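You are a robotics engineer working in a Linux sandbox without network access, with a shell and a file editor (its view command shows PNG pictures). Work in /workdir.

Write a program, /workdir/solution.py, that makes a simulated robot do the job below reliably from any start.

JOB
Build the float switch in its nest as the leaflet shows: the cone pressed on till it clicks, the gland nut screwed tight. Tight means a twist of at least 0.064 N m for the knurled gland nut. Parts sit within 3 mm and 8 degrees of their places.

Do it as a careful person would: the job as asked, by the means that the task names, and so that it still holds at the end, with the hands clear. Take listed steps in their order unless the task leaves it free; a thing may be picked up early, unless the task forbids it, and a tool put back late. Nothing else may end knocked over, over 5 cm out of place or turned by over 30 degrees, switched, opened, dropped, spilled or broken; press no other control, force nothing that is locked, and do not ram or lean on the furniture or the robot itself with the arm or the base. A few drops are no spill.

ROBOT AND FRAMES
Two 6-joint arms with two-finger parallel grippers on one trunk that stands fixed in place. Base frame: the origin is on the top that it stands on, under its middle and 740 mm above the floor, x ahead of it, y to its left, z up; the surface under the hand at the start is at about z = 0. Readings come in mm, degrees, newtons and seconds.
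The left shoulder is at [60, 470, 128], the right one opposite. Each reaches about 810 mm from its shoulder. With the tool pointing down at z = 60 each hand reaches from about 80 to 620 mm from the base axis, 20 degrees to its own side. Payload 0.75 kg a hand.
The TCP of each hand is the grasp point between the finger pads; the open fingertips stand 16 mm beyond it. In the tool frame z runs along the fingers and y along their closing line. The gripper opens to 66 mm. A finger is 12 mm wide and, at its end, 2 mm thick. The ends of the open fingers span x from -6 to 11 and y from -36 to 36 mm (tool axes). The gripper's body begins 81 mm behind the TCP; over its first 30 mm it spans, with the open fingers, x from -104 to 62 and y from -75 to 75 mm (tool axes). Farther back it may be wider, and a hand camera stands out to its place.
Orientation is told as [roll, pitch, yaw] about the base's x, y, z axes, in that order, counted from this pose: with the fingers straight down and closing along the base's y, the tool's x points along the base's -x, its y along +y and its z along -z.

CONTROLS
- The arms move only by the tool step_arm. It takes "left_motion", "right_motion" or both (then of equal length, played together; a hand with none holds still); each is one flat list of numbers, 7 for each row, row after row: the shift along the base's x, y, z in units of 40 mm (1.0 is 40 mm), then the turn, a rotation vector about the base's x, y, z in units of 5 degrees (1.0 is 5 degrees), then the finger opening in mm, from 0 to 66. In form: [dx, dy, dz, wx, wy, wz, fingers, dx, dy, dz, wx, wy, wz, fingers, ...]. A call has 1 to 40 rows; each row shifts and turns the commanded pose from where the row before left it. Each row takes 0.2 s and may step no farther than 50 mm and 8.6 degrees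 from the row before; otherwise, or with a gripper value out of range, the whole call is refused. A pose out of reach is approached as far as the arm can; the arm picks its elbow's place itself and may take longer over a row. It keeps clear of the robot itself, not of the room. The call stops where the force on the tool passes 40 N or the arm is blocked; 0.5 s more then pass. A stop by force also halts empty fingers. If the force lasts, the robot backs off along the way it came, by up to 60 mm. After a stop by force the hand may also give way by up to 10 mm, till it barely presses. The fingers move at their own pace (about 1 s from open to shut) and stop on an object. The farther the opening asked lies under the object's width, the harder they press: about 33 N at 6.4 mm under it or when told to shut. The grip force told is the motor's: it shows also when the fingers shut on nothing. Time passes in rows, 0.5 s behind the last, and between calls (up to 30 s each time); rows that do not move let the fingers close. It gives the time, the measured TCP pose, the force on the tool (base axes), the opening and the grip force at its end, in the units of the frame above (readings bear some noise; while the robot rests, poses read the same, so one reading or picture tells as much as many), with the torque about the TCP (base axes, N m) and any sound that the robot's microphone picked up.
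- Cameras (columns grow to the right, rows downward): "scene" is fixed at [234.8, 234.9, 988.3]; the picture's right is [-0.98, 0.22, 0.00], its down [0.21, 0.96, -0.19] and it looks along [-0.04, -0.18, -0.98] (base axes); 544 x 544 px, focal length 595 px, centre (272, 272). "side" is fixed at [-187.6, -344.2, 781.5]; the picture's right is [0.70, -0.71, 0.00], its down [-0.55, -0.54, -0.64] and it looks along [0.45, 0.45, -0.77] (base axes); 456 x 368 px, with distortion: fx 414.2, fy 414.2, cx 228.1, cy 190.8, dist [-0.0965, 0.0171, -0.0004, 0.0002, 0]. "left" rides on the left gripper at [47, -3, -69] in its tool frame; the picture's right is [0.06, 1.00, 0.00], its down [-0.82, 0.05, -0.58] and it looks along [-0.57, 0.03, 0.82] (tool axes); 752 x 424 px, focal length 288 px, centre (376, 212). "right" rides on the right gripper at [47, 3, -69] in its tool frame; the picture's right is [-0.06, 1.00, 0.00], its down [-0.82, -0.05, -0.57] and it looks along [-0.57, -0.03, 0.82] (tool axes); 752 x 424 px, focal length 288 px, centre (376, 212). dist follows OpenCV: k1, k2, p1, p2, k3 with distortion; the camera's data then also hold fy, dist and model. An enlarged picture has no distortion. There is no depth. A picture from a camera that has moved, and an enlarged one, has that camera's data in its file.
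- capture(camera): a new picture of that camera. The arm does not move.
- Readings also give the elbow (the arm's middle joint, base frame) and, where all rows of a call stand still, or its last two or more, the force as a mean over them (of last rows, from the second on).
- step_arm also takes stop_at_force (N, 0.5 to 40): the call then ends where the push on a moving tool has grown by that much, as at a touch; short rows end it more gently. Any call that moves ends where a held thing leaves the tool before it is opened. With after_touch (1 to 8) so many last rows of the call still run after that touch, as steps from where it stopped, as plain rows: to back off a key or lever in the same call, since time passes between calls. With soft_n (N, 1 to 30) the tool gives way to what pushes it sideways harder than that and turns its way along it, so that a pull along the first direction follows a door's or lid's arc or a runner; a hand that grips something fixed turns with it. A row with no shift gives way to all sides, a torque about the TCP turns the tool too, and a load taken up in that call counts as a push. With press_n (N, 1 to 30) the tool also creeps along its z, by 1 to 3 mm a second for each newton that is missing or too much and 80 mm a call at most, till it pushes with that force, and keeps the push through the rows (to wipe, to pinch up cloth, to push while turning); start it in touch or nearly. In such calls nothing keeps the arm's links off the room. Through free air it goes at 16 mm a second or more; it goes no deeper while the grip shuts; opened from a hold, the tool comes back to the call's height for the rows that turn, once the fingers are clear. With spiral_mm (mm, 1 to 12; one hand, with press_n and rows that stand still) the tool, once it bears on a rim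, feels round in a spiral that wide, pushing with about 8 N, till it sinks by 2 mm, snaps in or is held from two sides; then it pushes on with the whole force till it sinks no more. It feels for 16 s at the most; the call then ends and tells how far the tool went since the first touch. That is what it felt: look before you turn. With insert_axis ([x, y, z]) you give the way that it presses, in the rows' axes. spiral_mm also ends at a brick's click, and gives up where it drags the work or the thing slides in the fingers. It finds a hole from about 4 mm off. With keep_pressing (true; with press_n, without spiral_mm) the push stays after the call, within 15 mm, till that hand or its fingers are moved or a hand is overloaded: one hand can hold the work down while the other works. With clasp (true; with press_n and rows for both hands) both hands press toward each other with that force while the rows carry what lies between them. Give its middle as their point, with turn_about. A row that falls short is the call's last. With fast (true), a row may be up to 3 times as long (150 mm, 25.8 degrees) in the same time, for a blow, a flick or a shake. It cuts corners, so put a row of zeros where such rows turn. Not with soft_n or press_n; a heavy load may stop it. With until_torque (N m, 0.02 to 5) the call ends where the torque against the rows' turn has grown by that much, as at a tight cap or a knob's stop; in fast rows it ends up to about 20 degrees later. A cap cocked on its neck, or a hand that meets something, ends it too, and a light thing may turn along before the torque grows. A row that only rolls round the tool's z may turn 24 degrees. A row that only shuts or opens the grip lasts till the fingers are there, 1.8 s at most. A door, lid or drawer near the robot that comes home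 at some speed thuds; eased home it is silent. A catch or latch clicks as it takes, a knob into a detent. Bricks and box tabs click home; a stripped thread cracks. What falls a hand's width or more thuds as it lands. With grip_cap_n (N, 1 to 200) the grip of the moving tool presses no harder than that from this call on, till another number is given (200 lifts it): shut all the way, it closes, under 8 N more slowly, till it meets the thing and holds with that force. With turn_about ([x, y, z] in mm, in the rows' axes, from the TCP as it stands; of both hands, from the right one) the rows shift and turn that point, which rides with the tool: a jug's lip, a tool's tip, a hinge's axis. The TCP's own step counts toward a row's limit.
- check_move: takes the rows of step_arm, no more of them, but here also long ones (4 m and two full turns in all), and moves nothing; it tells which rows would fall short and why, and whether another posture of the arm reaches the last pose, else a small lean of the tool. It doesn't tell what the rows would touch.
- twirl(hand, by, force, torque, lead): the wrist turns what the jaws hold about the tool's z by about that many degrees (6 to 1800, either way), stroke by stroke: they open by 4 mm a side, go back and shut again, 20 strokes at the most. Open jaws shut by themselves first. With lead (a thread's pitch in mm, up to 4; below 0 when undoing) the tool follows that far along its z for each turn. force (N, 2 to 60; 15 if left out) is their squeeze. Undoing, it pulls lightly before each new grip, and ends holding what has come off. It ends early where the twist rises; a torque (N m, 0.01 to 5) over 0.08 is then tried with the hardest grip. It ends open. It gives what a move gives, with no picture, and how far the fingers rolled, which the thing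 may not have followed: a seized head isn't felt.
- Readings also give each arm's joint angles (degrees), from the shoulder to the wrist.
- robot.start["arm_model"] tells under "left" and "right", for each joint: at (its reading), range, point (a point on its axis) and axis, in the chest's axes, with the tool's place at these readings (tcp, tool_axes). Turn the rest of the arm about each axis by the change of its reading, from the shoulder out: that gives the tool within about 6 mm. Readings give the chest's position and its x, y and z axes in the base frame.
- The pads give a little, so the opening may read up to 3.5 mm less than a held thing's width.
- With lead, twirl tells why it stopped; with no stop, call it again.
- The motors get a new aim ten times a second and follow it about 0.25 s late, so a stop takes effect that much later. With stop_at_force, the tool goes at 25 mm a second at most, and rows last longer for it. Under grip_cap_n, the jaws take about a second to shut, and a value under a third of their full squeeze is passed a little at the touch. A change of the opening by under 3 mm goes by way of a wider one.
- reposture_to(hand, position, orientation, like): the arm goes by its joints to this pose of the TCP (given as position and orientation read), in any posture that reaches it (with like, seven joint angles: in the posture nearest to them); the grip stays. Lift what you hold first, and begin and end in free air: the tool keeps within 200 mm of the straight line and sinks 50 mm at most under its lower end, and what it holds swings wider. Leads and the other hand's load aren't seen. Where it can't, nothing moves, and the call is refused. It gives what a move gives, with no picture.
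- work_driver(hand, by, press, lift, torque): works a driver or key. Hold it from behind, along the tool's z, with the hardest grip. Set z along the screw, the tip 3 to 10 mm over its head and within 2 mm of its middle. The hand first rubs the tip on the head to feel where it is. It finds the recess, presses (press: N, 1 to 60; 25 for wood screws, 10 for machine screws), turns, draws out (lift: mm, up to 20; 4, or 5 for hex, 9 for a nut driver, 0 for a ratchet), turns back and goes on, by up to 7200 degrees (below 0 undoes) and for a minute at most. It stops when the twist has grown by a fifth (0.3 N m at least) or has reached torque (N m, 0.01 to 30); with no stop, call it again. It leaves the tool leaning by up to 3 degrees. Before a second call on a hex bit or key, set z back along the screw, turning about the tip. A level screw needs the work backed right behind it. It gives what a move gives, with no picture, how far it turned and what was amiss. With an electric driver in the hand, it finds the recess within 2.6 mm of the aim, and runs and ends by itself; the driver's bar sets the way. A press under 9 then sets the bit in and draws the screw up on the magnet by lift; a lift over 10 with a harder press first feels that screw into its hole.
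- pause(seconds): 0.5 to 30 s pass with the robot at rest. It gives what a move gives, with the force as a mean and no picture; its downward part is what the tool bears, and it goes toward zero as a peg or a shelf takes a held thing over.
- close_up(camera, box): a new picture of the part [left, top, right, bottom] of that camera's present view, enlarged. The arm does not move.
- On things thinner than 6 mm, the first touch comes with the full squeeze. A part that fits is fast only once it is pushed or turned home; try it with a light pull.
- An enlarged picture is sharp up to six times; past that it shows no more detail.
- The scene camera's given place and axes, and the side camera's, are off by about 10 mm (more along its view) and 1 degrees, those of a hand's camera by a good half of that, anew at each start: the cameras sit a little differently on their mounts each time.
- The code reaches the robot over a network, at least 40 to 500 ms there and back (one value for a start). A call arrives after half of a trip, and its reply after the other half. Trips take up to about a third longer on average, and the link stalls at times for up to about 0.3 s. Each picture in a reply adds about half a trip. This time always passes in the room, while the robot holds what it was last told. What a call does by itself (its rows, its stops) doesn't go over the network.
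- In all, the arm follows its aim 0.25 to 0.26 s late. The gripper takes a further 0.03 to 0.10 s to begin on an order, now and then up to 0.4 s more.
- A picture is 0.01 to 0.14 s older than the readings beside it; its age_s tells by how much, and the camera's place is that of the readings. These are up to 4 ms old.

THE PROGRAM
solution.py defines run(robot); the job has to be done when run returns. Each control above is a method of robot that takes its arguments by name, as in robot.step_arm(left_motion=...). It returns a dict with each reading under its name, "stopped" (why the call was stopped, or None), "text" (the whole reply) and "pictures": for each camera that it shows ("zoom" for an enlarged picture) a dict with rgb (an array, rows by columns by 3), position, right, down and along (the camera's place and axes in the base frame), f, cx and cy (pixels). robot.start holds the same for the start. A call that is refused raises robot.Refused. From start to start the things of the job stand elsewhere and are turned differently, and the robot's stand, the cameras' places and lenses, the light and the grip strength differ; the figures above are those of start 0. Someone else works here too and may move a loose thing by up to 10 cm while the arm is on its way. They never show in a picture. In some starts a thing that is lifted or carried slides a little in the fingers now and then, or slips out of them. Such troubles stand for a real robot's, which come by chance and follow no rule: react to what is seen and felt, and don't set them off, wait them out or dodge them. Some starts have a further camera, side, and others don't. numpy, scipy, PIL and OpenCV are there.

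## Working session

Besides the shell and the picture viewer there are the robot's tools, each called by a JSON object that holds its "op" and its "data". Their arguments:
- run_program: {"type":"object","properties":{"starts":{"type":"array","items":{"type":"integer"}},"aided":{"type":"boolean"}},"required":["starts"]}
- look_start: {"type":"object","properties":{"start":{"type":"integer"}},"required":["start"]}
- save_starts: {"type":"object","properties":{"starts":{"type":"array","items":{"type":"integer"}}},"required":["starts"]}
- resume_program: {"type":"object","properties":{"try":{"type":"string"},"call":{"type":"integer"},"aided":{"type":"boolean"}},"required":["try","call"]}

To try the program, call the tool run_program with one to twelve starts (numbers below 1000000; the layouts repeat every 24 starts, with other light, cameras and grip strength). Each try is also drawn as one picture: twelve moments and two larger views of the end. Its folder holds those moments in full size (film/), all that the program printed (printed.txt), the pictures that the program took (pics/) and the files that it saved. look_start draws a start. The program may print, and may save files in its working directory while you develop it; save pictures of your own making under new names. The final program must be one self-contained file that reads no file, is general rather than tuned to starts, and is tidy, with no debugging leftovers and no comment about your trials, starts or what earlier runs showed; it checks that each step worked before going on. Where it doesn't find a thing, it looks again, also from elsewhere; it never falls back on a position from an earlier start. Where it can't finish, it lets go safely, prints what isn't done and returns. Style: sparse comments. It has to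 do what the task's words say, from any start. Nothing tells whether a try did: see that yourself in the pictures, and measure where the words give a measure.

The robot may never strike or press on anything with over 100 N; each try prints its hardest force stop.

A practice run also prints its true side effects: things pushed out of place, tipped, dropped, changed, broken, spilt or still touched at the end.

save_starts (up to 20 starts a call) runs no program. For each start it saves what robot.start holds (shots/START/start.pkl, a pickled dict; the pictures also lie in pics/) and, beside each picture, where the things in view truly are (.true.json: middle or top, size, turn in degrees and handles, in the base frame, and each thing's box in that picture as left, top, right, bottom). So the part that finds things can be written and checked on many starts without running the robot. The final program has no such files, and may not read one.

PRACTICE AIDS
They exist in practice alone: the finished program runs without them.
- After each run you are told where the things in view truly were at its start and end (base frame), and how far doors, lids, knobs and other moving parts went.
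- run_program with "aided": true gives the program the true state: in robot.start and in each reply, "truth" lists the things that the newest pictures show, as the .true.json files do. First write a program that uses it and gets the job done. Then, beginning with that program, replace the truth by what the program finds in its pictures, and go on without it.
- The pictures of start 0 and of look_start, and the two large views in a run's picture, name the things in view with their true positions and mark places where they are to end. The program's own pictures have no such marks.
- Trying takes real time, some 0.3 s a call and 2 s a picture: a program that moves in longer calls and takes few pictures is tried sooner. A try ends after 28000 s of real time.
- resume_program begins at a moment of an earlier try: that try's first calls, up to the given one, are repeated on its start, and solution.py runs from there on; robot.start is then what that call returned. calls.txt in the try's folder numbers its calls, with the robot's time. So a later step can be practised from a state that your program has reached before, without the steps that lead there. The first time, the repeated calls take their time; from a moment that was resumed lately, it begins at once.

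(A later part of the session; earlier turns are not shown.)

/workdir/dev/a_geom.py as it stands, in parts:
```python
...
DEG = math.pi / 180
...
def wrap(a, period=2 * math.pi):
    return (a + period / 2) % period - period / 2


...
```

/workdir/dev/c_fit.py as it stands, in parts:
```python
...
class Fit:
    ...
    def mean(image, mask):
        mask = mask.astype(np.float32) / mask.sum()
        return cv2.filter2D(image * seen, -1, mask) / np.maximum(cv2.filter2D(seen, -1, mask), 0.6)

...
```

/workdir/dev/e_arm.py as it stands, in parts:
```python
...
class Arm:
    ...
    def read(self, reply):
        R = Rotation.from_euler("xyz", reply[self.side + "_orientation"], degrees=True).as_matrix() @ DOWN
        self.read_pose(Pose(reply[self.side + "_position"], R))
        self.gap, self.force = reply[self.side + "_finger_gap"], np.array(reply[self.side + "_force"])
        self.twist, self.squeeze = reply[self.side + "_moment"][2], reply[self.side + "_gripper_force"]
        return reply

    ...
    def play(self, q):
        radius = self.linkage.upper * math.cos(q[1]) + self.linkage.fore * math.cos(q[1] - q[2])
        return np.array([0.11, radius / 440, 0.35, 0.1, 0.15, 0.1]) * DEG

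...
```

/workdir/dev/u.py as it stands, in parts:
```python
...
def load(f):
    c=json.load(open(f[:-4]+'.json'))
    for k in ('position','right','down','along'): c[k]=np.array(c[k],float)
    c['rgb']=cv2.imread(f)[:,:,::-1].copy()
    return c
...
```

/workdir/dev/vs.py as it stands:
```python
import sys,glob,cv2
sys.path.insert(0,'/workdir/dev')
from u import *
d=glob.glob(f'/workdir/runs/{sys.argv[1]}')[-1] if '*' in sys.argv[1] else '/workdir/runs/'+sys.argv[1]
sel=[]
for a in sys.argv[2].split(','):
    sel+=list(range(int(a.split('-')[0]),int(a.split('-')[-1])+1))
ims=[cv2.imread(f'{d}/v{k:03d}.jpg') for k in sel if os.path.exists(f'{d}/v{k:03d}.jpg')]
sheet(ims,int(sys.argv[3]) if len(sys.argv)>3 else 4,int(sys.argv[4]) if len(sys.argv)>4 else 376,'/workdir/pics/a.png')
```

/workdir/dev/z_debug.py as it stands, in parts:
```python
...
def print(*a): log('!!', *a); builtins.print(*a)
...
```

```bash
cd /workdir; grep -B14 "FAILED" runs/034_start0/log.txt | grep -v "^add\|^fit_in" | cut -c1-190 | head -120; grep -B12 "doesn't get to its place #" runs/033_start5/log.txt | head -16 | cut -c1-190
```

```text
travel(left, [230.01 -67.86  94.  ]) -> None miss [ 1.41  1.08  1.75 -0.7   1.16 -0.08] stance [-72.62 564.82  92.25 162.69  -0.7 ] #25(+1) t44
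   [19] cup sup 0.70 n 486 loc 0.92 at [230.47 -69.37   1.28] tilt [0.11 0.53] yaw -0
settle([230.21 -67.74  73.79], 2.00) -> None miss [-0.64  0.12 -0.11] [ 0.22  0.12 -0.36] #28(+2) t47
   [20] cup sup 0.68 n 726 loc 0.95 at [230.33 -69.28   0.66] tilt [0.1  0.32] yaw -0
settle([230.25 -67.73  70.44], 1.20) -> None miss [-0.16  0.51  2.77] [-0.37 -0.14 -0.15] #30(+1) t48
settle([230.25 -67.73  54.44], 0.90) -> None miss [-0.31 -0.33 -0.02] [-0.27 -0.14  0.03] #33(+2) t52
set_fingers(0) -> None gap 51.1 sq 32.8 F [  4.8 -13.9   0.1] z 55.0 #34(+1) t53
pick(cup) -> True gap 51.1 offsets [ 0.12 -0.6  -1.26 -0.41  1.17  0.48] #35(+19) t55
== (left) #35 t55
travel(left, [128.46 -55.67  94.52]) -> None miss [ 0.61 -3.34 -0.6   0.3   0.09 -0.1 ] stance [-82.59 526.83  95.12 122.98  -0.15] #36(+1) t60
   [21] cup sup 0.65 n 534 loc 0.00 at [ 2.53  0.17 54.05] tilt [-0.48 -0.19] yaw -90
   [21] nest sup 0.71 n 308 loc 0.00 at [127.67 -57.03  -0.29] tilt [0.22 0.09] yaw 135
landmark(left, ., cup, [126.96 -56.89   8.  ]) -> [127.74 -57.     7.75]  #37(+0) t60
settle([129.34 -55.66  93.82], 1.50, [ 2.51  0.14 54.06], 4) -> None miss [-0.01 -0.08  1.44] [ 0.01 -0.01  0.01] #39(+2) t62
settle([129.34 -55.66  76.62], 1.00, [ 2.51  0.14 54.06], 2) FAILED the left hand doesn't get to its place #46 t70
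line_up(left, [127.74 -57.     7.75]) FAILED the left hand doesn't get to its place #46 t70
--
== (carrier) #165 t216
choose(carrier, [ 237.4  -256.05    0.  ], True) -> ((right, 0.17, 0.00), 26.52)  #165(+0) t216
travel(left, [309.9 470.1 280. ]) -> None miss [ 0.04  2.44 -4.15  1.21  1.58  0.01] stance [ -0.56 249.97 284.15   0.53  -1.58] #166(+1) t223
travel(right, [ 147.99 -114.09  135.86]) -> None miss [ 0.19  4.71 -1.74  1.41  0.81 -0.28] stance [  75.94  361.94  137.6  -145.66   22.4 ] #167(+1) t229
   [44] fingers sup 0.91 n 218 loc 0.00 at [ 0.01 -0.05  0.27] tilt [0.27 0.17] yaw -0
   [45] nest sup 0.63 n 165 loc 0.66 at [117.61 -48.83   7.85] tilt [ 1.83 -2.49] yaw 133
travel(right, [122.91 -59.64 115.  ]) -> None miss [ 4.87 -2.85  8.25  0.37 -1.33 -0.59] stance [ 81.99 417.18 106.75 138.59  -1.26] #171(+2) t241
   [46] nest sup 0.73 n 220 loc 0.91 at [122.47 -58.09  -3.41] tilt [ 2.03 -0.73] yaw 135
travel(right, [111.95 -65.4  113.75]) -> None miss [-2.4   0.43 -0.9  -0.57  0.05 -0.64] stance [ 82.33 407.72 114.64 -51.68 -12.33] #173(+1) t249
   [47] nest sup 0.71 n 286 loc 0.95 at [128.81 -56.38  -0.38] tilt [-0.6  0.6] yaw 135
practise(right) -> None  #174(+8) t249
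choose(carrier, [ 236.81 -256.63    0.  ], True) -> ((right, 0.17, 0.00), 28.75)  #174(+0) t249
travel(right, [ 238.29 -256.37   78.  ]) -> None miss [ 0.36 -1.1  -1.97 -0.27 -0.01  0.31] stance [ 50.33 278.85  79.97 -40.63  -0.04] #175(+1) t254
   [48] carrier sup 0.00 n 0 loc 0.09 at [ 215.42 -282.64   -0.  ] tilt [0. 0.] yaw 51
pick(carrier) FAILED the microswitch carrier isn't where it was #176 t254
--
travel(right, [ 301.38 -405.2   280.  ]) -> None miss [-0.62 -0.71 -5.45 -0.4   0.4   0.15] stance [ 15.12 250.78 285.45  -0.27  -0.49] #219(+1) t319
travel(left, [ 90.02 181.07  78.  ]) -> None miss [ 0.52 -9.69 -0.97 -0.97  0.79  0.68] stance [-83.95 280.9   78.97 103.28  -1.07] #220(+1) t323
   [57] gasket sup 0.46 n 337 loc 0.85 at [ 89.96 179.72  -0.42] tilt [ 0.16 -0.11] yaw 7
settle([ 91.31 180.3   30.55], 2.00) -> None miss [-0.17  1.85  0.18] [ 0.14  0.15 -0.36] #223(+2) t326
   [58] gasket sup 0.41 n 481 loc 0.89 at [ 89.74 180.04   0.07] tilt [-0.22 -0.12] yaw 7
settle([ 91.14 180.59  28.05], 1.20) -> None miss [ 0.56  0.01 -0.3 ] [-0.1  -0.06 -0.18] #226(+2) t329
settle([ 91.14 180.59  18.05], 0.90) -> None miss [-0.67  0.35  0.29] [-0.4   0.15  0.22] #228(+1) t331
set_fingers(0) -> None gap 58.7 sq 33.6 F [-1.8  6.4  0.7] z 18.0 #229(+1) t332
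pick(gasket) -> True gap 58.7 offsets [-0.19 -0.34 -0.66 -0.23  0.5   0.89] #230(+12) t334
== (left) #230 t334
travel(left, [126.14 -57.97 120.9 ]) -> None miss [-5.56  4.56 14.06 -0.5  -0.4   0.51] stance [-82.32 537.45 106.84 104.75  -0.11] #231(+1) t338
   [59] gasket sup 0.58 n 426 loc 0.00 at [ 2.19  0.02 17.25] tilt [-0.7   0.13] yaw -167
   [59] cup sup 0.77 n 296 loc 0.00 at [125.55 -57.57   7.98] tilt [0.04 0.06] yaw 145
landmark(left, ., gasket, [125.31 -58.32  42.2 ]) -> [125.59 -57.52  42.18]  #232(+0) t338
settle([127.43 -56.8  120.26], 1.50, [ 2.19  0.02 17.25], 4) FAILED the left hand doesn't get to its place #239 t346
line_up(left, [125.59 -57.52  42.18]) FAILED the left hand doesn't get to its place #239 t346
--
pick(nut) -> False gap 23.6 offsets [ 0.89 -0.35 -0.15 -4.24  0.55  1.38] #348(+10) t501
   [79] nut sup 0.32 n 105 loc 0.00 at [ 1.56  0.07 21.51] tilt [-10.38  -0.29] yaw -110
choose(nut, [225.   0.   0.]) -> ((left, 0.17, 0.00), 49.35)  #349(+0) t501
choose(nut, [175.  50.   0.]) -> ((left, 0.70, 0.00), 58.26)  #349(+0) t501
choose(nut, [ 200. -150.    0.]) -> ((right, 4.71, 0.00), 33.70)  #349(+0) t501
travel(right, [ 199.02 -152.51   46.79]) -> None miss [-1.59  1.23 -3.92 -0.35 -0.48  0.17] stance [ 66.01 346.06  50.71   3.2  -11.23] #350(+1) t505
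   [80] nut sup 0.35 n 106 loc 0.00 at [ 1.69 -0.01 21.07] tilt [-10.24  -0.21] yaw -110
settle([ 199.15 -152.07   26.11], 3.00) -> None miss [-0.06  1.8  -0.07] [-0.27  0.16  0.  ] #352(+1) t506
set_fingers(28.90) -> None gap 28.5 sq 0.0 F [-2.2 -4.5  3.8] z 18.5 #354(+1) t509
   [81] nut sup 0.37 n 126 loc 0.75 at [ 199.84 -148.03    0.05] tilt [-0.05  0.11] yaw 0
set_down(right) -> None  #356(+8) t511
choose(nut, [ 199.85 -148.15    0.  ], True) -> ((right, 4.71, 0.00), 33.70)  #356(+0) t511
travel(right, [ 199.85 -148.15   78.  ]) -> None miss [-0.63 -0.65 -0.76  0.27  0.12  0.33] stance [  66.44  351.72   78.76 -156.77   -0.27] #357(+1) t519
   [82] nut sup 0.22 n 115 loc 0.66 at [ 199.   -150.01   -0.27] tilt [-0.16  0.05] yaw 0
pick(nut) FAILED the gland nut isn't where it was #358 t519
choose(nut, [175. 225.   0.]) -> ((left, 3.32, 0.00), -8.91)  #307(+0) t455
choose(nut, [300. 175.   0.]) -> ((left, 3.14, 0.00), -8.91)  #307(+0) t455
choose(nut, [375.  25.   0.]) -> ((left, 3.14, 0.00), -8.91)  #307(+0) t455
choose(nut, [375.   0.   0.]) -> ((right, 0.00, 0.00), 67.38)  #307(+0) t455
choose(nut, [275. 200.   0.]) -> ((left, 3.14, 0.00), -8.91)  #307(+0) t455
choose(nut, [325. 175.   0.]) -> ((left, 3.14, 0.00), -8.91)  #307(+0) t455
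choose(nut, [300. 200.   0.]) -> ((left, 3.14, 0.00), -8.91)  #307(+0) t455
choose(nut, [275. 225.   0.]) -> ((left, 3.14, 0.00), -8.91)  #307(+0) t455
choose(nut, [400.  25.   0.]) -> ((left, 3.14, 0.00), -8.91)  #307(+0) t455
choose(nut, [400.   0.   0.]) -> ((right, 0.00, 0.00), 11.95)  #307(+0) t455
travel(left, [399.98  -0.07  46.26]) -> None miss [ 0.99 -1.44 12.67 -0.64 -0.72 -0.  ] stance [-54.12 578.53  33.59  53.87   0.67] #308(+1) t462
   [76] nut sup 0.43 n 81 loc 0.00 at [-8.68 -0.17 26.33] tilt [19.92  0.58] yaw 180
settle([401.02  -0.11  32.71], 3.00) FAILED the left hand doesn't get to its place #316 t473
set_down(left) FAILED the left hand doesn't get to its place #316 t473
add(nut) FAILED the left hand doesn't get to its place #316 t473
```

```bash
cd /workdir; cat dev/lib.py; cat dev/d_room.py | head -90; python3 - <<'E'
exec(open('/workdir/dev/lib.py').read())
import pickle
np.set_printoptions(precision=2,suppress=True,linewidth=220)
S=pickle.load(open('/workdir/runs/034_start0/steps.pkl','rb'))
for i,s in enumerate(S[:32]):
    side,n,q0,sl0,lag0,goal,q1,sl1,lag1,tw=s
    print(i,side,n,'want',wrap(goal-q0)/DEG,'err',wrap(q1-goal)/DEG,'lag',lag1[:3]/DEG,'slack',sl1[:3]/DEG, 'q',q1[:3]/DEG)
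E
```

```text
import glob,sys
sys.path.insert(0,'/workdir/dev')
from u import *
for f in sorted(glob.glob('/workdir/dev/[a-h]_*.py')): exec(compile(open(f).read(),f,'exec'))
np.set_printoptions(precision=2,suppress=True,linewidth=200)
def draw(view,things,hiders=(),im=None,col=(0,255,255),k=1,sp=5.0):
    if im is None: im=cv2.resize(np.clip(view.image[:,:,::-1],0,255).astype(np.uint8),None,fx=k,fy=k,interpolation=cv2.INTER_CUBIC)
    for i,(s,p) in enumerate(things):
        e=visible_edges(view,s,p,list(hiders)+[t for j,t in enumerate(things) if j!=i],sp)
        for u in e[1]:
            x,y=ip((u+.5)*k-.5); im[max(y,0):y+1+(k>1),max(x,0):x+1+(k>1)]=col
    return im
import types
_mod=sys.modules['sol']=types.ModuleType('sol')
for _k,_v in list(globals().items()):
    if isinstance(_v,type): setattr(_mod,_k,_v)
class _Robot: pass
_mod._Robot=_Robot
def state(run,n): return pickle.load(open(f'/workdir/runs/{run}/state_{n}.pkl','rb'))[0]
def view_at(bench,eye,path):
    pic=load(path)
    if eye in bench.arms: bench.arms[eye].read_pose(View.told_camera(pic)@bench.calibration.told[eye].inv())
    return View(pic,bench.calibration.camera(eye),bench.gains.get(eye))
# ---------------------------------------------------------------- the arms' geometry and the room around them

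class Linkage:
    """An arm's geometry. Its joints: bearing, rise, elbow, and the wrist's roll, pitch and roll.

    A stance is a tool pose with a level closing line: bearing and radius from the shoulder, height, roll and lean.
    """
    AXES = np.array([(0, 0, 1), (0, -1, 0), (0, 1, 0), (1, 0, 0), (0, 1, 0), (1, 0, 0)], float)
    FLANGE = np.array([(0, 0, 1), (0, 1, 0), (-1, 0, 0)], float)
    LINKS = np.array([(130, 26, 0, 32), (170, 34, 0, 32), (210, 42, 0, 32), (250, 48, 0, 34), (290, 45, 0, 42),
                      (306, 0, 0, 44), (306, 0, 50, 42), (306, 0, 100, 30), (306, 0, 140, 30), (306, 0, 180, 32),
                      (306, 0, 220, 36), (306, 0, 260, 38)], float)

    def __init__(self, model, chest):
        points = np.array(model["point"]) + chest
        self.shoulder = points[1]
        self.upper, self.fore = norm(points[3] - points[1]), norm(points[5] - points[3])
        self.hand = norm(model["tcp"] + chest - points[5])

    def chain(self, q):
        """The tool's pose, and each joint's axis and place."""
        R, p, axes, places = np.eye(3), self.shoulder, [], []
        for angle, axis, length in zip(q, self.AXES, (0, self.upper, self.fore, 0, 0, self.hand)):
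            axes.append(R @ axis)
            places.append(p)
            R = R @ turn(axis * angle)
            p = p + R[:, 0] * length
        return Pose(p, R @ self.FLANGE), np.array(axes), np.array(places)

    def bends(self, radius, height):
        """Rise and elbow angle that put the wrist at this radius and height from the shoulder."""
        u, f, d = self.upper, self.fore, np.hypot(radius, height)
        rise = np.arctan2(height, radius) + np.arccos(np.clip((u * u + d * d - f * f) / (2 * u * d), -1, 1))
        return rise, np.arccos(np.clip((d * d - u * u - f * f) / (2 * u * f), -1, 1))

    def joints(self, pose):
        x, y, z = pose.p - self.hand * pose.R[:, 2] - self.shoulder
        bearing = math.atan2(y, x)
        rise, elbow = self.bends(math.hypot(x, y), z)
        M = turn((0, rise - elbow, 0)) @ turn(-UP * bearing) @ pose.R @ self.FLANGE.T
        return np.array([bearing, rise, elbow, math.atan2(M[1, 0], -M[2, 0]), math.acos(np.clip(M[0, 0], -1, 1)),
                         math.atan2(M[0, 1], M[0, 2])])

    def stance(self, pose):
        x, y, _ = pose.p - self.shoulder
        bearing, yaw = math.atan2(y, x), math.atan2(-pose.R[0, 1], pose.R[1, 1])
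        return np.array([bearing, math.hypot(x, y), pose.p[2], wrap(yaw - bearing), math.asin(pose.R[2, 0])])

    def tools(self, stances):
        bearing, radius, z, roll, lean = stances.T
        c, s, cl, sl = np.cos(bearing + roll), np.sin(bearing + roll), np.cos(lean), np.sin(lean)
        p = np.column_stack([radius * np.cos(bearing), radius * np.sin(bearing), z]) + [*self.shoulder[:2], 0]
        return p, np.array([[-c * cl, -s, -c * sl], [-s * cl, c, -s * sl], [sl, 0 * c, -cl]]).transpose(2, 0, 1)

    def pose(self, stance):
        return Pose(*(v[0] for v in self.tools(stance[None])))

    def balls(self, stances, hand):
        """Spheres (x, y, z, radius) that cover the arm in each stance, and how far (roughly mm) it is within reach."""
        p, R = self.tools(stances)
        wrist = p - self.hand * R[:, :, 2] - self.shoulder
        radius, outward = np.hypot(*wrist[:, :2].T), unit(wrist * [1, 1, 0])
        rise, elbow = self.bends(radius, wrist[:, 2])
        along, back, fore = (np.cos(a)[:, None] * outward + np.outer(np.sin(a), UP)
                             for a in (rise, rise + math.pi / 2, rise - elbow))
        links = self.LINKS[:, :3] @ np.stack([along, back, fore], 1) + self.shoulder
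        centres = np.concatenate([links, p[:, None] + hand[:, :3] @ R.transpose(0, 2, 1)], 1)
        radii = np.tile(np.r_[self.LINKS[:, 3], hand[:, 3]], (len(p), 1))
        pitch = np.arccos(np.clip((fore * R[:, :, 2]).sum(1), -1, 1))
        leeway = [2 * (self.upper + self.fore - 5 - np.linalg.norm(wrist, axis=1)), radius - 100,
                  300 * (122 * DEG - pitch), 300 * (pitch - 20 * DEG), 300 * (168 * DEG - abs(stances[:, 3])),
                  300 * (165 * DEG - abs(stances[:, 0]))]
        return np.dstack([centres, radii]).astype(np.float32), np.min(leeway, 0)


def hand_balls(gap):
    body = [(0, 0, -100, 24), (47, 0, -72, 18), (40, 0, -100, 20), (-45, 0, -105, 24), (-85, 0, -108, 26),
            (-115, 0, -115, 30), (0, 0, -140, 42), (0, 0, -195, 48)]
    for side in (-1, 1):
        body += [(0, 30 * side, -100, 24), (0, 60 * side, -100, 22)]
        body += [(x, side * (gap / 2 + y), z, r) for x, y, z, r in
                 ((2.5, 1, 12, 4.5), (2, 3, 3, 7), (1, 7, -10, 11), (-1, 12, -28, 16), (-5, 14, -55, 22))]
    return np.array(body, float)


def leaflet_face(across, up):
    """Points on the leaflet's printed face, counted from the middle of its bottom edge."""
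    across, up = (v.ravel() for v in np.meshgrid(across, up))
    return np.column_stack([across, 0.5 * up - 96.5, np.maximum(0.866 * up, 0)])

0 right 15 want [-24.73  23.69  12.63  -0.09  10.48 -39.72] err [-0.16 -0.09 -0.12  0.41 -0.08  0.01] lag [0.09 1.05 0.25] slack [-0.11  0.57 -0.35] q [14.84 98.54 89.06]
1 left 18 want [53.84 49.65 56.9  -0.03 -7.97 53.83] err [ 0.52  0.5  -0.36 -0.51  0.46  0.33] lag [-0.4  0.9  2.1] slack [0.11 0.57 0.35] q [ 0.52 99.13 88.82]
2 left 27 want [-82.77 -58.95 -53.3    0.51  -5.25 -82.58] err [-0.77 -0.    2.22  0.8  -1.52 -0.54] lag [ 0.15 -0.88 -0.82] slack [-0.11 -1.21 -0.35] q [-83.02  40.18  37.75]
3 left 41 want [   0.18    1.94    8.3    -0.58   -7.29 -120.58] err [ 0.14 -1.4  -2.85 -0.3   2.86  0.04] lag [-0.01  2.93  2.77] slack [-0.11  1.2   0.35] q [-82.68  40.72  43.15]
4 left 25 want [  -0.47   -0.46   -0.52    0.42   -1.61 -119.92] err [ 0.41  0.51  1.25 -0.9  -1.14  0.88] lag [-0.38 -0.11  0.59] slack [-0.11 -1.21 -0.35] q [-82.77  40.89  44.12]
5 left 31 want [ 10.11 -10.44 -15.43   1.     5.53 159.46] err [-0.63 -0.69 -0.95  1.32  0.6  -0.65] lag [0.5 0.6 1.7] slack [ 0.11 -1.28 -0.35] q [-73.32  29.68  27.57]
6 left 2 want [ 0.76  0.83  4.97 -1.54 -4.55  0.89] err [-0.05  0.16 -0.17  0.14  0.38 -0.4 ] lag [0.57 2.79 2.18] slack [0.11 1.28 0.35] q [-72.63  30.88  32.77]
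7 left 1 want [ 0.   -0.39 -0.25  0.    0.    0.  ] err [ 0.09  0.42  0.77 -0.09 -0.78  0.09] lag [ 0.48 -0.19  0.71] slack [ 0.11 -1.28 -0.35] q [-72.54  30.91  33.29]
8 left 1 want [-0.07 -0.33 -0.01  0.    0.    0.  ] err [ 0.07 -0.61 -0.62 -0.21  0.32  0.28] lag [0.17 0.32 1.12] slack [-0.11 -1.28 -0.35] q [-72.53  30.08  32.87]
9 left 3 want [-0.01  0.4   3.1   0.03 -3.09  0.14] err [ 0.04  0.18 -0.36 -0.15  0.55  0.28] lag [0.13 2.7  2.19] slack [-0.11  1.28  0.35] q [-72.5   30.65  35.6 ]
10 left 1 want [ 0.01 -0.61 -0.26  0.    0.    0.  ] err [-0.24 -0.33 -0.05  0.12 -0.24 -0.14] lag [0.37 0.47 1.54] slack [-0.11 -1.28 -0.35] q [-72.73  29.72  35.29]
11 left 1 want [0.2  0.47 0.31 0.   0.   0.  ] err [ 0.05 -0.   -0.01 -0.03  0.07 -0.05] lag [0.54 3.03 2.24] slack [0.11 1.28 0.35] q [-72.48  30.18  35.59]
12 left 4 want [ 0.    0.38 -4.07  0.    4.45 -0.  ] err [ 0.12 -0.32 -0.52 -0.    0.21  0.16] lag [0.4  3.31 2.1 ] slack [ 0.11  1.28 -0.35] q [-72.34  30.28  30.97]
13 left 18 want [-10.4   10.75  16.86   0.21  -6.15  39.53] err [-0.04  1.15  1.92  0.05 -1.08 -0.15] lag [0.22 2.09 0.88] slack [-0.11  1.2   0.35] q [-82.78  42.17  49.75]
14 left 1 want [ 0.12  0.   -0.83  0.    0.    0.  ] err [-0.05  0.03 -0.34  0.01  0.05  0.07] lag [0.48 1.89 0.11] slack [ 0.11  1.2  -0.35] q [-82.7   42.37  48.98]
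15 left 1 want [-0.07 -1.27 -0.89  0.24  1.1   0.  ] err [ 0.01 -0.01  0.27 -0.01 -0.29  0.02] lag [ 0.25 -0.51 -0.15] slack [-0.11 -1.2  -0.35] q [-82.76  41.09  48.36]
16 left 2 want [-0.01 -0.58  2.    0.01 -2.57 -0.04] err [-0.02  0.37  0.93 -0.   -0.21 -0.03] lag [ 0.27 -0.88 -0.38] slack [-0.11 -1.2   0.35] q [-82.78  40.88  51.29]
17 left 1 want [ 0.02  0.   -0.75  0.    0.    0.  ] err [ 0.15 -0.15 -0.44  0.02  0.1  -0.03] lag [ 0.34 -0.73 -0.64] slack [ 0.11 -1.2  -0.35] q [-82.62  40.73  50.1 ]
18 left 1 want [-0.16 -0.08  0.52  0.    0.    0.  ] err [-0.06 -0.09 -0.05  0.    0.09 -0.12] lag [ 0.19 -0.63  0.11] slack [-0.11 -1.2   0.35] q [-82.84  40.56  50.56]
19 left 1 want [ 0.06  0.   -0.2   0.    0.    0.  ] err [ 0.09 -0.06  0.07 -0.    0.07  0.15] lag [ 0.32 -0.57 -0.65] slack [ 0.11 -1.2  -0.35] q [-82.69  40.49  50.43]
20 left 1 want [-0.09  0.   -0.13  0.    0.    0.  ] err [-0.13 -0.19 -0.61  0.03 -0.03 -0.12] lag [ 0.22 -0.38 -0.04] slack [-0.11 -1.2  -0.35] q [-82.9   40.3   49.69]
21 left 1 want [0.11 0.26 0.78 0.   0.   0.  ] err [-0.11  0.25  0.43  0.09  0.09 -0.02] lag [0.55 1.77 0.23] slack [0.11 1.2  0.35] q [-82.9   40.82  50.89]
22 left 1 want [ 0.07  0.   -0.61  0.    0.    0.  ] err [ 0.03  0.05 -0.49  0.05 -0.01 -0.  ] lag [0.52 1.72 0.02] slack [ 0.11  1.2  -0.35] q [-82.8   40.87  49.79]
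23 left 9 want [ 0.    0.89 -8.   -0.01  8.89  0.1 ] err [ 0.04 -0.68 -0.75  0.02  0.56  0.01] lag [0.49 2.4  0.77] slack [ 0.11  1.2  -0.35] q [-82.76  41.07  41.04]
24 left 8 want [ 14.11  15.86  36.84  -0.12 -20.61   4.16] err [-0.17  0.87  0.97 -0.14 -0.18 -0.1 ] lag [0.65 1.28 0.45] slack [0.11 1.02 0.35] q [-68.82  57.86  78.9 ]
25 left 3 want [ 0.12 -2.42  0.67  0.14 -2.91  0.02] err [ 0.14  0.08 -0.23 -0.06  0.4   0.17] lag [ 0.48 -0.95  0.51] slack [ 0.11 -1.02  0.35] q [-68.53  55.64  79.51]
26 left 1 want [-0.12 -0.26 -0.06  0.    0.    0.  ] err [ 0.07 -0.16 -0.12  0.04 -0.1   0.23] lag [ 0.19 -0.79 -0.08] slack [-0.11 -1.02 -0.35] q [-68.58  55.22  79.32]
27 left 3 want [-0.1  -0.17  0.93  0.03 -1.33 -0.42] err [-0.07  0.12 -0.29  0.1   0.25 -0.11] lag [ 0.25 -0.91  0.92] slack [-0.11 -1.02  0.35] q [-68.74  55.18  79.97]
28 left 6 want [ 0.    2.25 -2.93 -0.02  5.18  0.06] err [-0.25 -0.35  0.06  0.07 -0.12 -0.24] lag [0.49 1.44 0.16] slack [-0.11  1.02 -0.35] q [-68.98  57.11  77.09]
29 left 14 want [ 0.45  0.37 -1.47 -0.68  1.8  41.19] err [ 0.28  0.22  0.08 -0.37 -0.5   0.13] lag [ 0.38 -0.9  -0.03] slack [ 0.11 -1.02 -0.35] q [-68.2   57.78  75.81]
30 left 3 want [-0.29 -1.71  1.66  0.33 -2.66 -0.06] err [ 0.04  0.14  0.74 -0.01 -0.43  0.35] lag [ 0.08 -1.11 -0.13] slack [-0.11 -1.02  0.35] q [-68.41  56.29  78.27]
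31 left 1 want [-0.03  0.   -0.43  0.    0.    0.  ] err [-0.1  -0.2  -0.51  0.13  0.31 -0.28] lag [ 0.18 -0.91 -0.32] slack [-0.11 -1.02 -0.35] q [-68.54  56.09  77.33]
```

```bash
cd /workdir; python3 dev/vs.py 034_start6 57-65 3 640
```

```text
(no output)
```

View /workdir/pics/a.png

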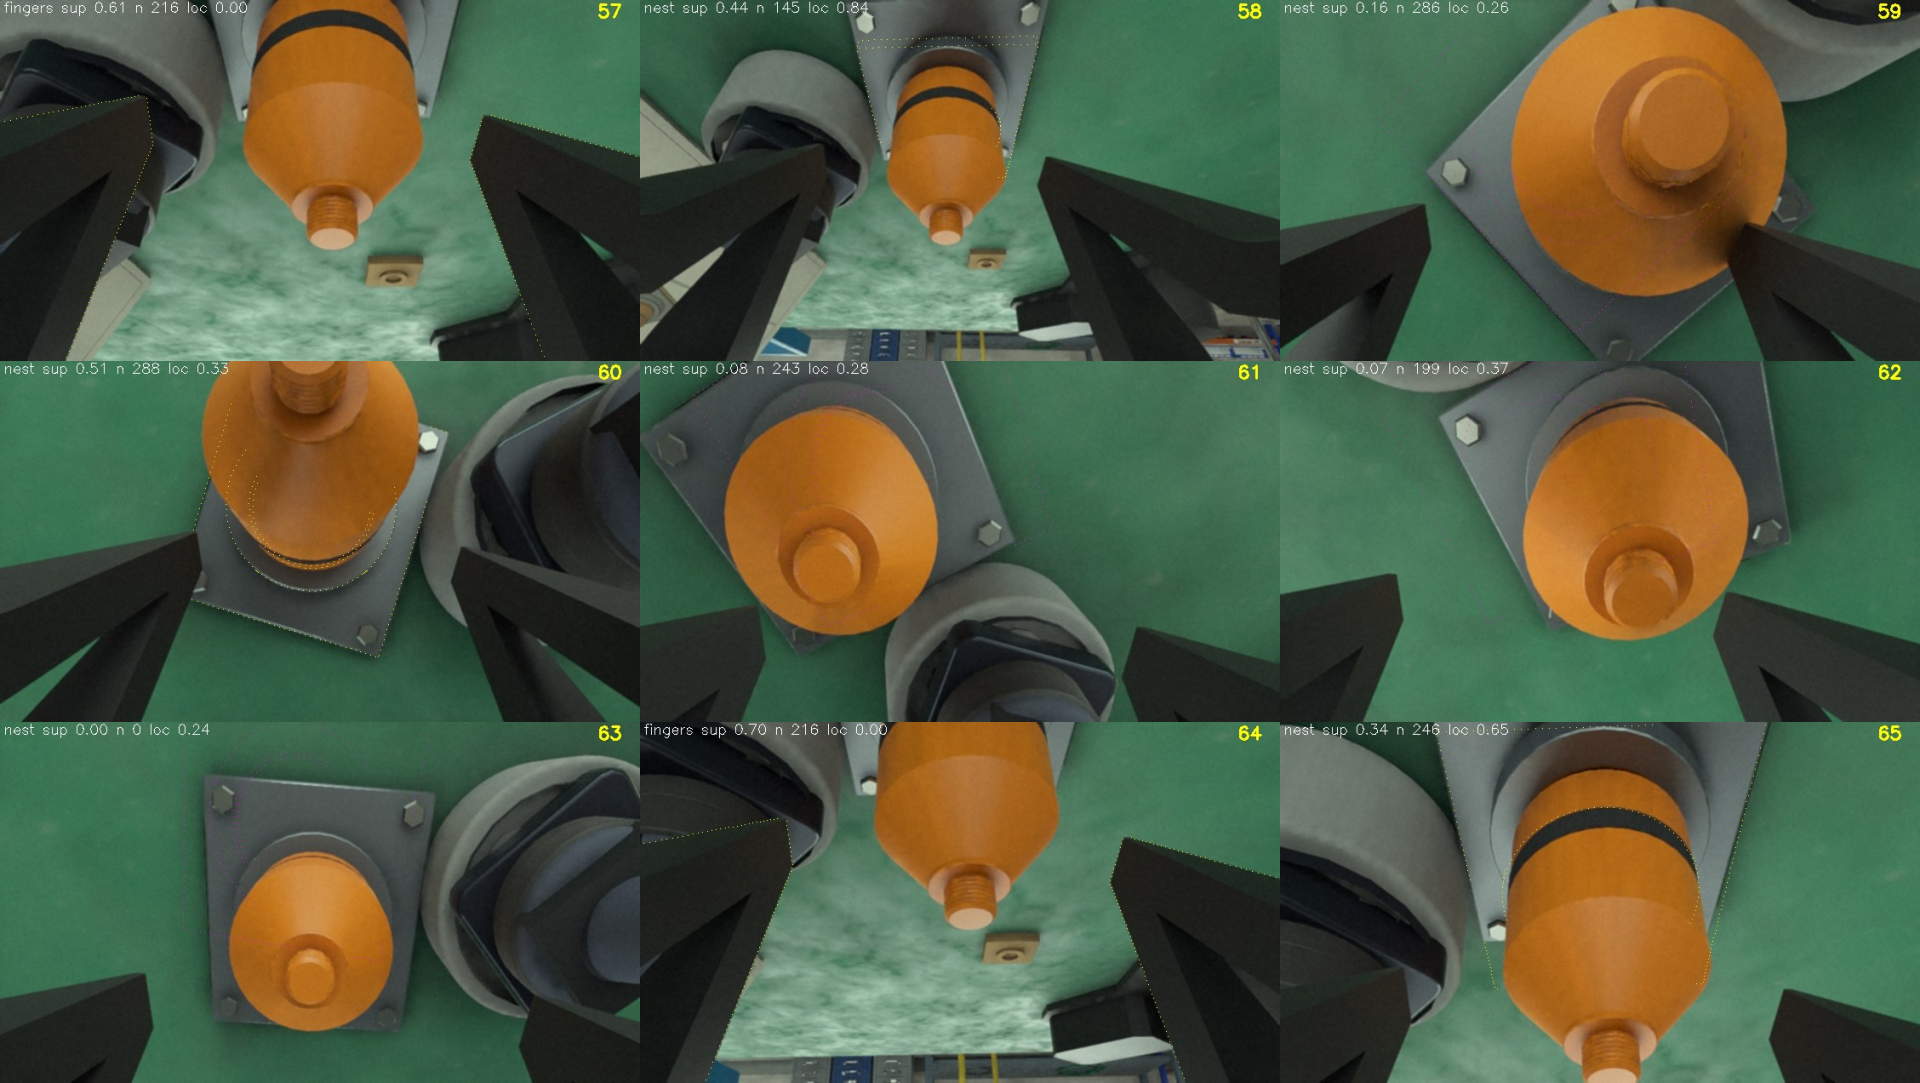

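```bash
cd /workdir; cat > dev/play.py <<'E'
exec(open('/workdir/dev/lib.py').read())
import pickle,glob
np.set_printoptions(precision=2,suppress=True,linewidth=220)
rows=[]
for f in sorted(glob.glob('/workdir/runs/03[3-9]*/steps.pkl')+glob.glob('/workdir/runs/025*/steps.pkl')):
    S=pickle.load(open(f,'rb'))
    for i,s in enumerate(S):
        side,n,q0,sl0,lag0,goal,q1,sl1,lag1,tw=s
        if n>2: continue
        want=wrap(goal-q0)/DEG; err=wrap(q1-goal)/DEG
        r=306*np.cos(q1[1])+300*np.cos(q1[1]-q1[2])
        rows.append((f.split('/')[3],side,r,want,err,(sl1-sl0)/DEG,lag0/DEG,lag1/DEG,q1/DEG,n))
pickle.dump(rows,open('/workdir/dev/play.pkl','wb'))
for j in (0,1,2):
    print('joint',j)
    for lo,hi in ((100,250),(250,330),(330,400),(400,460),(460,510),(510,545),(545,600)):
        R=[x for x in rows if lo<=x[2]<hi]
        rev=np.array([x[4][j]*np.sign(x[3][j]) for x in R if abs(x[5][j])>0.1])
        same=np.array([x[4][j]*np.sign(x[3][j]) for x in R if abs(x[5][j])<0.1 and abs(x[3][j])>0.03])
        idle=np.array([x[4][j] for x in R if abs(x[3][j])<0.02])
        print(lo,hi,'reversal n',len(rev),'over %.2f sd %.2f'%(rev.mean(),rev.std()),'| same n',len(same),'over %.2f sd %.2f'%(same.mean(),same.std()),'| idle n',len(idle),'%.2f sd %.2f'%(idle.mean(),idle.std()))
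print()
for run in sorted({x[0] for x in rows}):
  for side in ('left','right'):
    R=[x for x in rows if x[0]==run and x[1]==side]
    if len(R)>15:
        print(run,side,len(R),'r %.0f'%np.median([x[2] for x in R]),[ '%.2f/%.2f'%(np.mean(v),np.std(v)) for j in range(3) for v in [[x[4][j]*np.sign(x[3][j]) for x in R if abs(x[5][j])>0.1]]])
E
python3 dev/play.py 2>/dev/null
```

```text
joint 0
100 250 reversal n 40 over 0.09 sd 0.22 | same n 15 over 0.11 sd 0.18 | idle n 7 -0.04 sd 0.06
250 330 reversal n 90 over -0.00 sd 0.14 | same n 80 over 0.01 sd 0.13 | idle n 19 0.02 sd 0.06
330 400 reversal n 152 over -0.00 sd 0.14 | same n 119 over 0.01 sd 0.11 | idle n 39 0.02 sd 0.10
400 460 reversal n 209 over -0.01 sd 0.10 | same n 134 over 0.03 sd 0.11 | idle n 56 -0.00 sd 0.10
460 510 reversal n 151 over -0.01 sd 0.08 | same n 106 over 0.02 sd 0.08 | idle n 82 -0.00 sd 0.07
510 545 reversal n 59 over 0.00 sd 0.10 | same n 53 over 0.00 sd 0.10 | idle n 27 0.00 sd 0.05
545 600 reversal n 44 over 0.00 sd 0.09 | same n 29 over -0.02 sd 0.08 | idle n 21 -0.00 sd 0.07
joint 1
100 250 reversal n 7 over -0.29 sd 0.15 | same n 43 over -0.01 sd 0.21 | idle n 12 -0.04 sd 0.14
250 330 reversal n 21 over -0.20 sd 0.31 | same n 113 over -0.02 sd 0.18 | idle n 65 -0.04 sd 0.12
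330 400 reversal n 49 over -0.09 sd 0.21 | same n 131 over -0.00 sd 0.16 | idle n 142 -0.04 sd 0.11
400 460 reversal n 104 over -0.04 sd 0.31 | same n 157 over -0.03 sd 0.14 | idle n 158 -0.05 sd 0.12
460 510 reversal n 127 over 0.01 sd 0.25 | same n 102 over 0.00 sd 0.20 | idle n 122 -0.02 sd 0.18
510 545 reversal n 49 over 0.07 sd 0.26 | same n 45 over -0.02 sd 0.24 | idle n 47 -0.06 sd 0.18
545 600 reversal n 33 over -0.02 sd 0.24 | same n 31 over 0.03 sd 0.30 | idle n 33 0.01 sd 0.30
joint 2
100 250 reversal n 42 over -0.10 sd 0.16 | same n 16 over -0.01 sd 0.18 | idle n 2 0.10 sd 0.12
250 330 reversal n 128 over 0.00 sd 0.18 | same n 53 over 0.02 sd 0.16 | idle n 14 0.01 sd 0.08
330 400 reversal n 209 over 0.04 sd 0.21 | same n 91 over 0.07 sd 0.22 | idle n 18 0.03 sd 0.16
400 460 reversal n 256 over 0.03 sd 0.21 | same n 134 over 0.06 sd 0.21 | idle n 27 0.04 sd 0.14
460 510 reversal n 246 over 0.13 sd 0.28 | same n 88 over 0.13 sd 0.28 | idle n 17 -0.01 sd 0.15
510 545 reversal n 98 over 0.25 sd 0.47 | same n 37 over 0.25 sd 0.50 | idle n 8 0.01 sd 0.36
545 600 reversal n 75 over 0.39 sd 0.57 | same n 19 over 0.36 sd 0.41 | idle n 3 -0.09 sd 0.38

025_start11 left 65 r 426 ['-0.03/0.10', '-0.01/0.24', '0.11/0.18']
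025_start11 right 54 r 555 ['0.00/0.09', '-0.07/0.27', '0.36/0.55']
025_start15 left 64 r 466 ['0.02/0.15', '0.03/0.23', '0.09/0.23']
025_start15 right 52 r 495 ['-0.04/0.06', '-0.11/0.12', '0.07/0.26']
025_start20 left 106 r 370 ['0.02/0.15', '-0.22/0.18', '0.04/0.22']
025_start4 left 76 r 458 ['0.01/0.11', '-0.10/0.33', '0.03/0.28']
025_start4 right 39 r 487 ['0.08/0.22', '-0.03/0.15', '0.01/0.26']
033_start19 left 84 r 310 ['-0.04/0.14', '-0.16/0.19', '0.04/0.17']
033_start2 left 82 r 373 ['0.02/0.14', '-0.02/0.17', '0.07/0.22']
033_start5 right 156 r 494 ['0.02/0.11', '0.01/0.25', '0.08/0.30']
033_start7 right 99 r 399 ['-0.03/0.11', '-0.07/0.21', '0.01/0.27']
034_start0 left 136 r 530 ['0.00/0.09', '0.08/0.26', '0.23/0.46']
034_start0 right 63 r 413 ['0.09/0.20', '-0.05/0.24', '0.07/0.22']
034_start1 left 25 r 506 ['-0.00/0.09', '0.04/0.16', '0.08/0.22']
034_start1 right 110 r 445 ['0.01/0.11', '-0.06/0.39', '0.01/0.21']
034_start3 left 31 r 439 ['-0.02/0.05', '-0.24/0.11', '0.10/0.27']
034_start3 right 86 r 497 ['-0.04/0.07', '0.05/0.30', '0.18/0.33']
034_start6 right 76 r 422 ['-0.04/0.08', '0.00/0.18', '-0.03/0.33']
034_start8 left 22 r 579 ['-0.01/0.08', '-0.02/0.17', '0.54/0.51']
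034_start8 right 72 r 377 ['-0.06/0.07', '-0.21/0.59', '0.08/0.20']
034_start9 left 86 r 302 ['0.01/0.13', '-0.10/0.22', '0.00/0.20']
```

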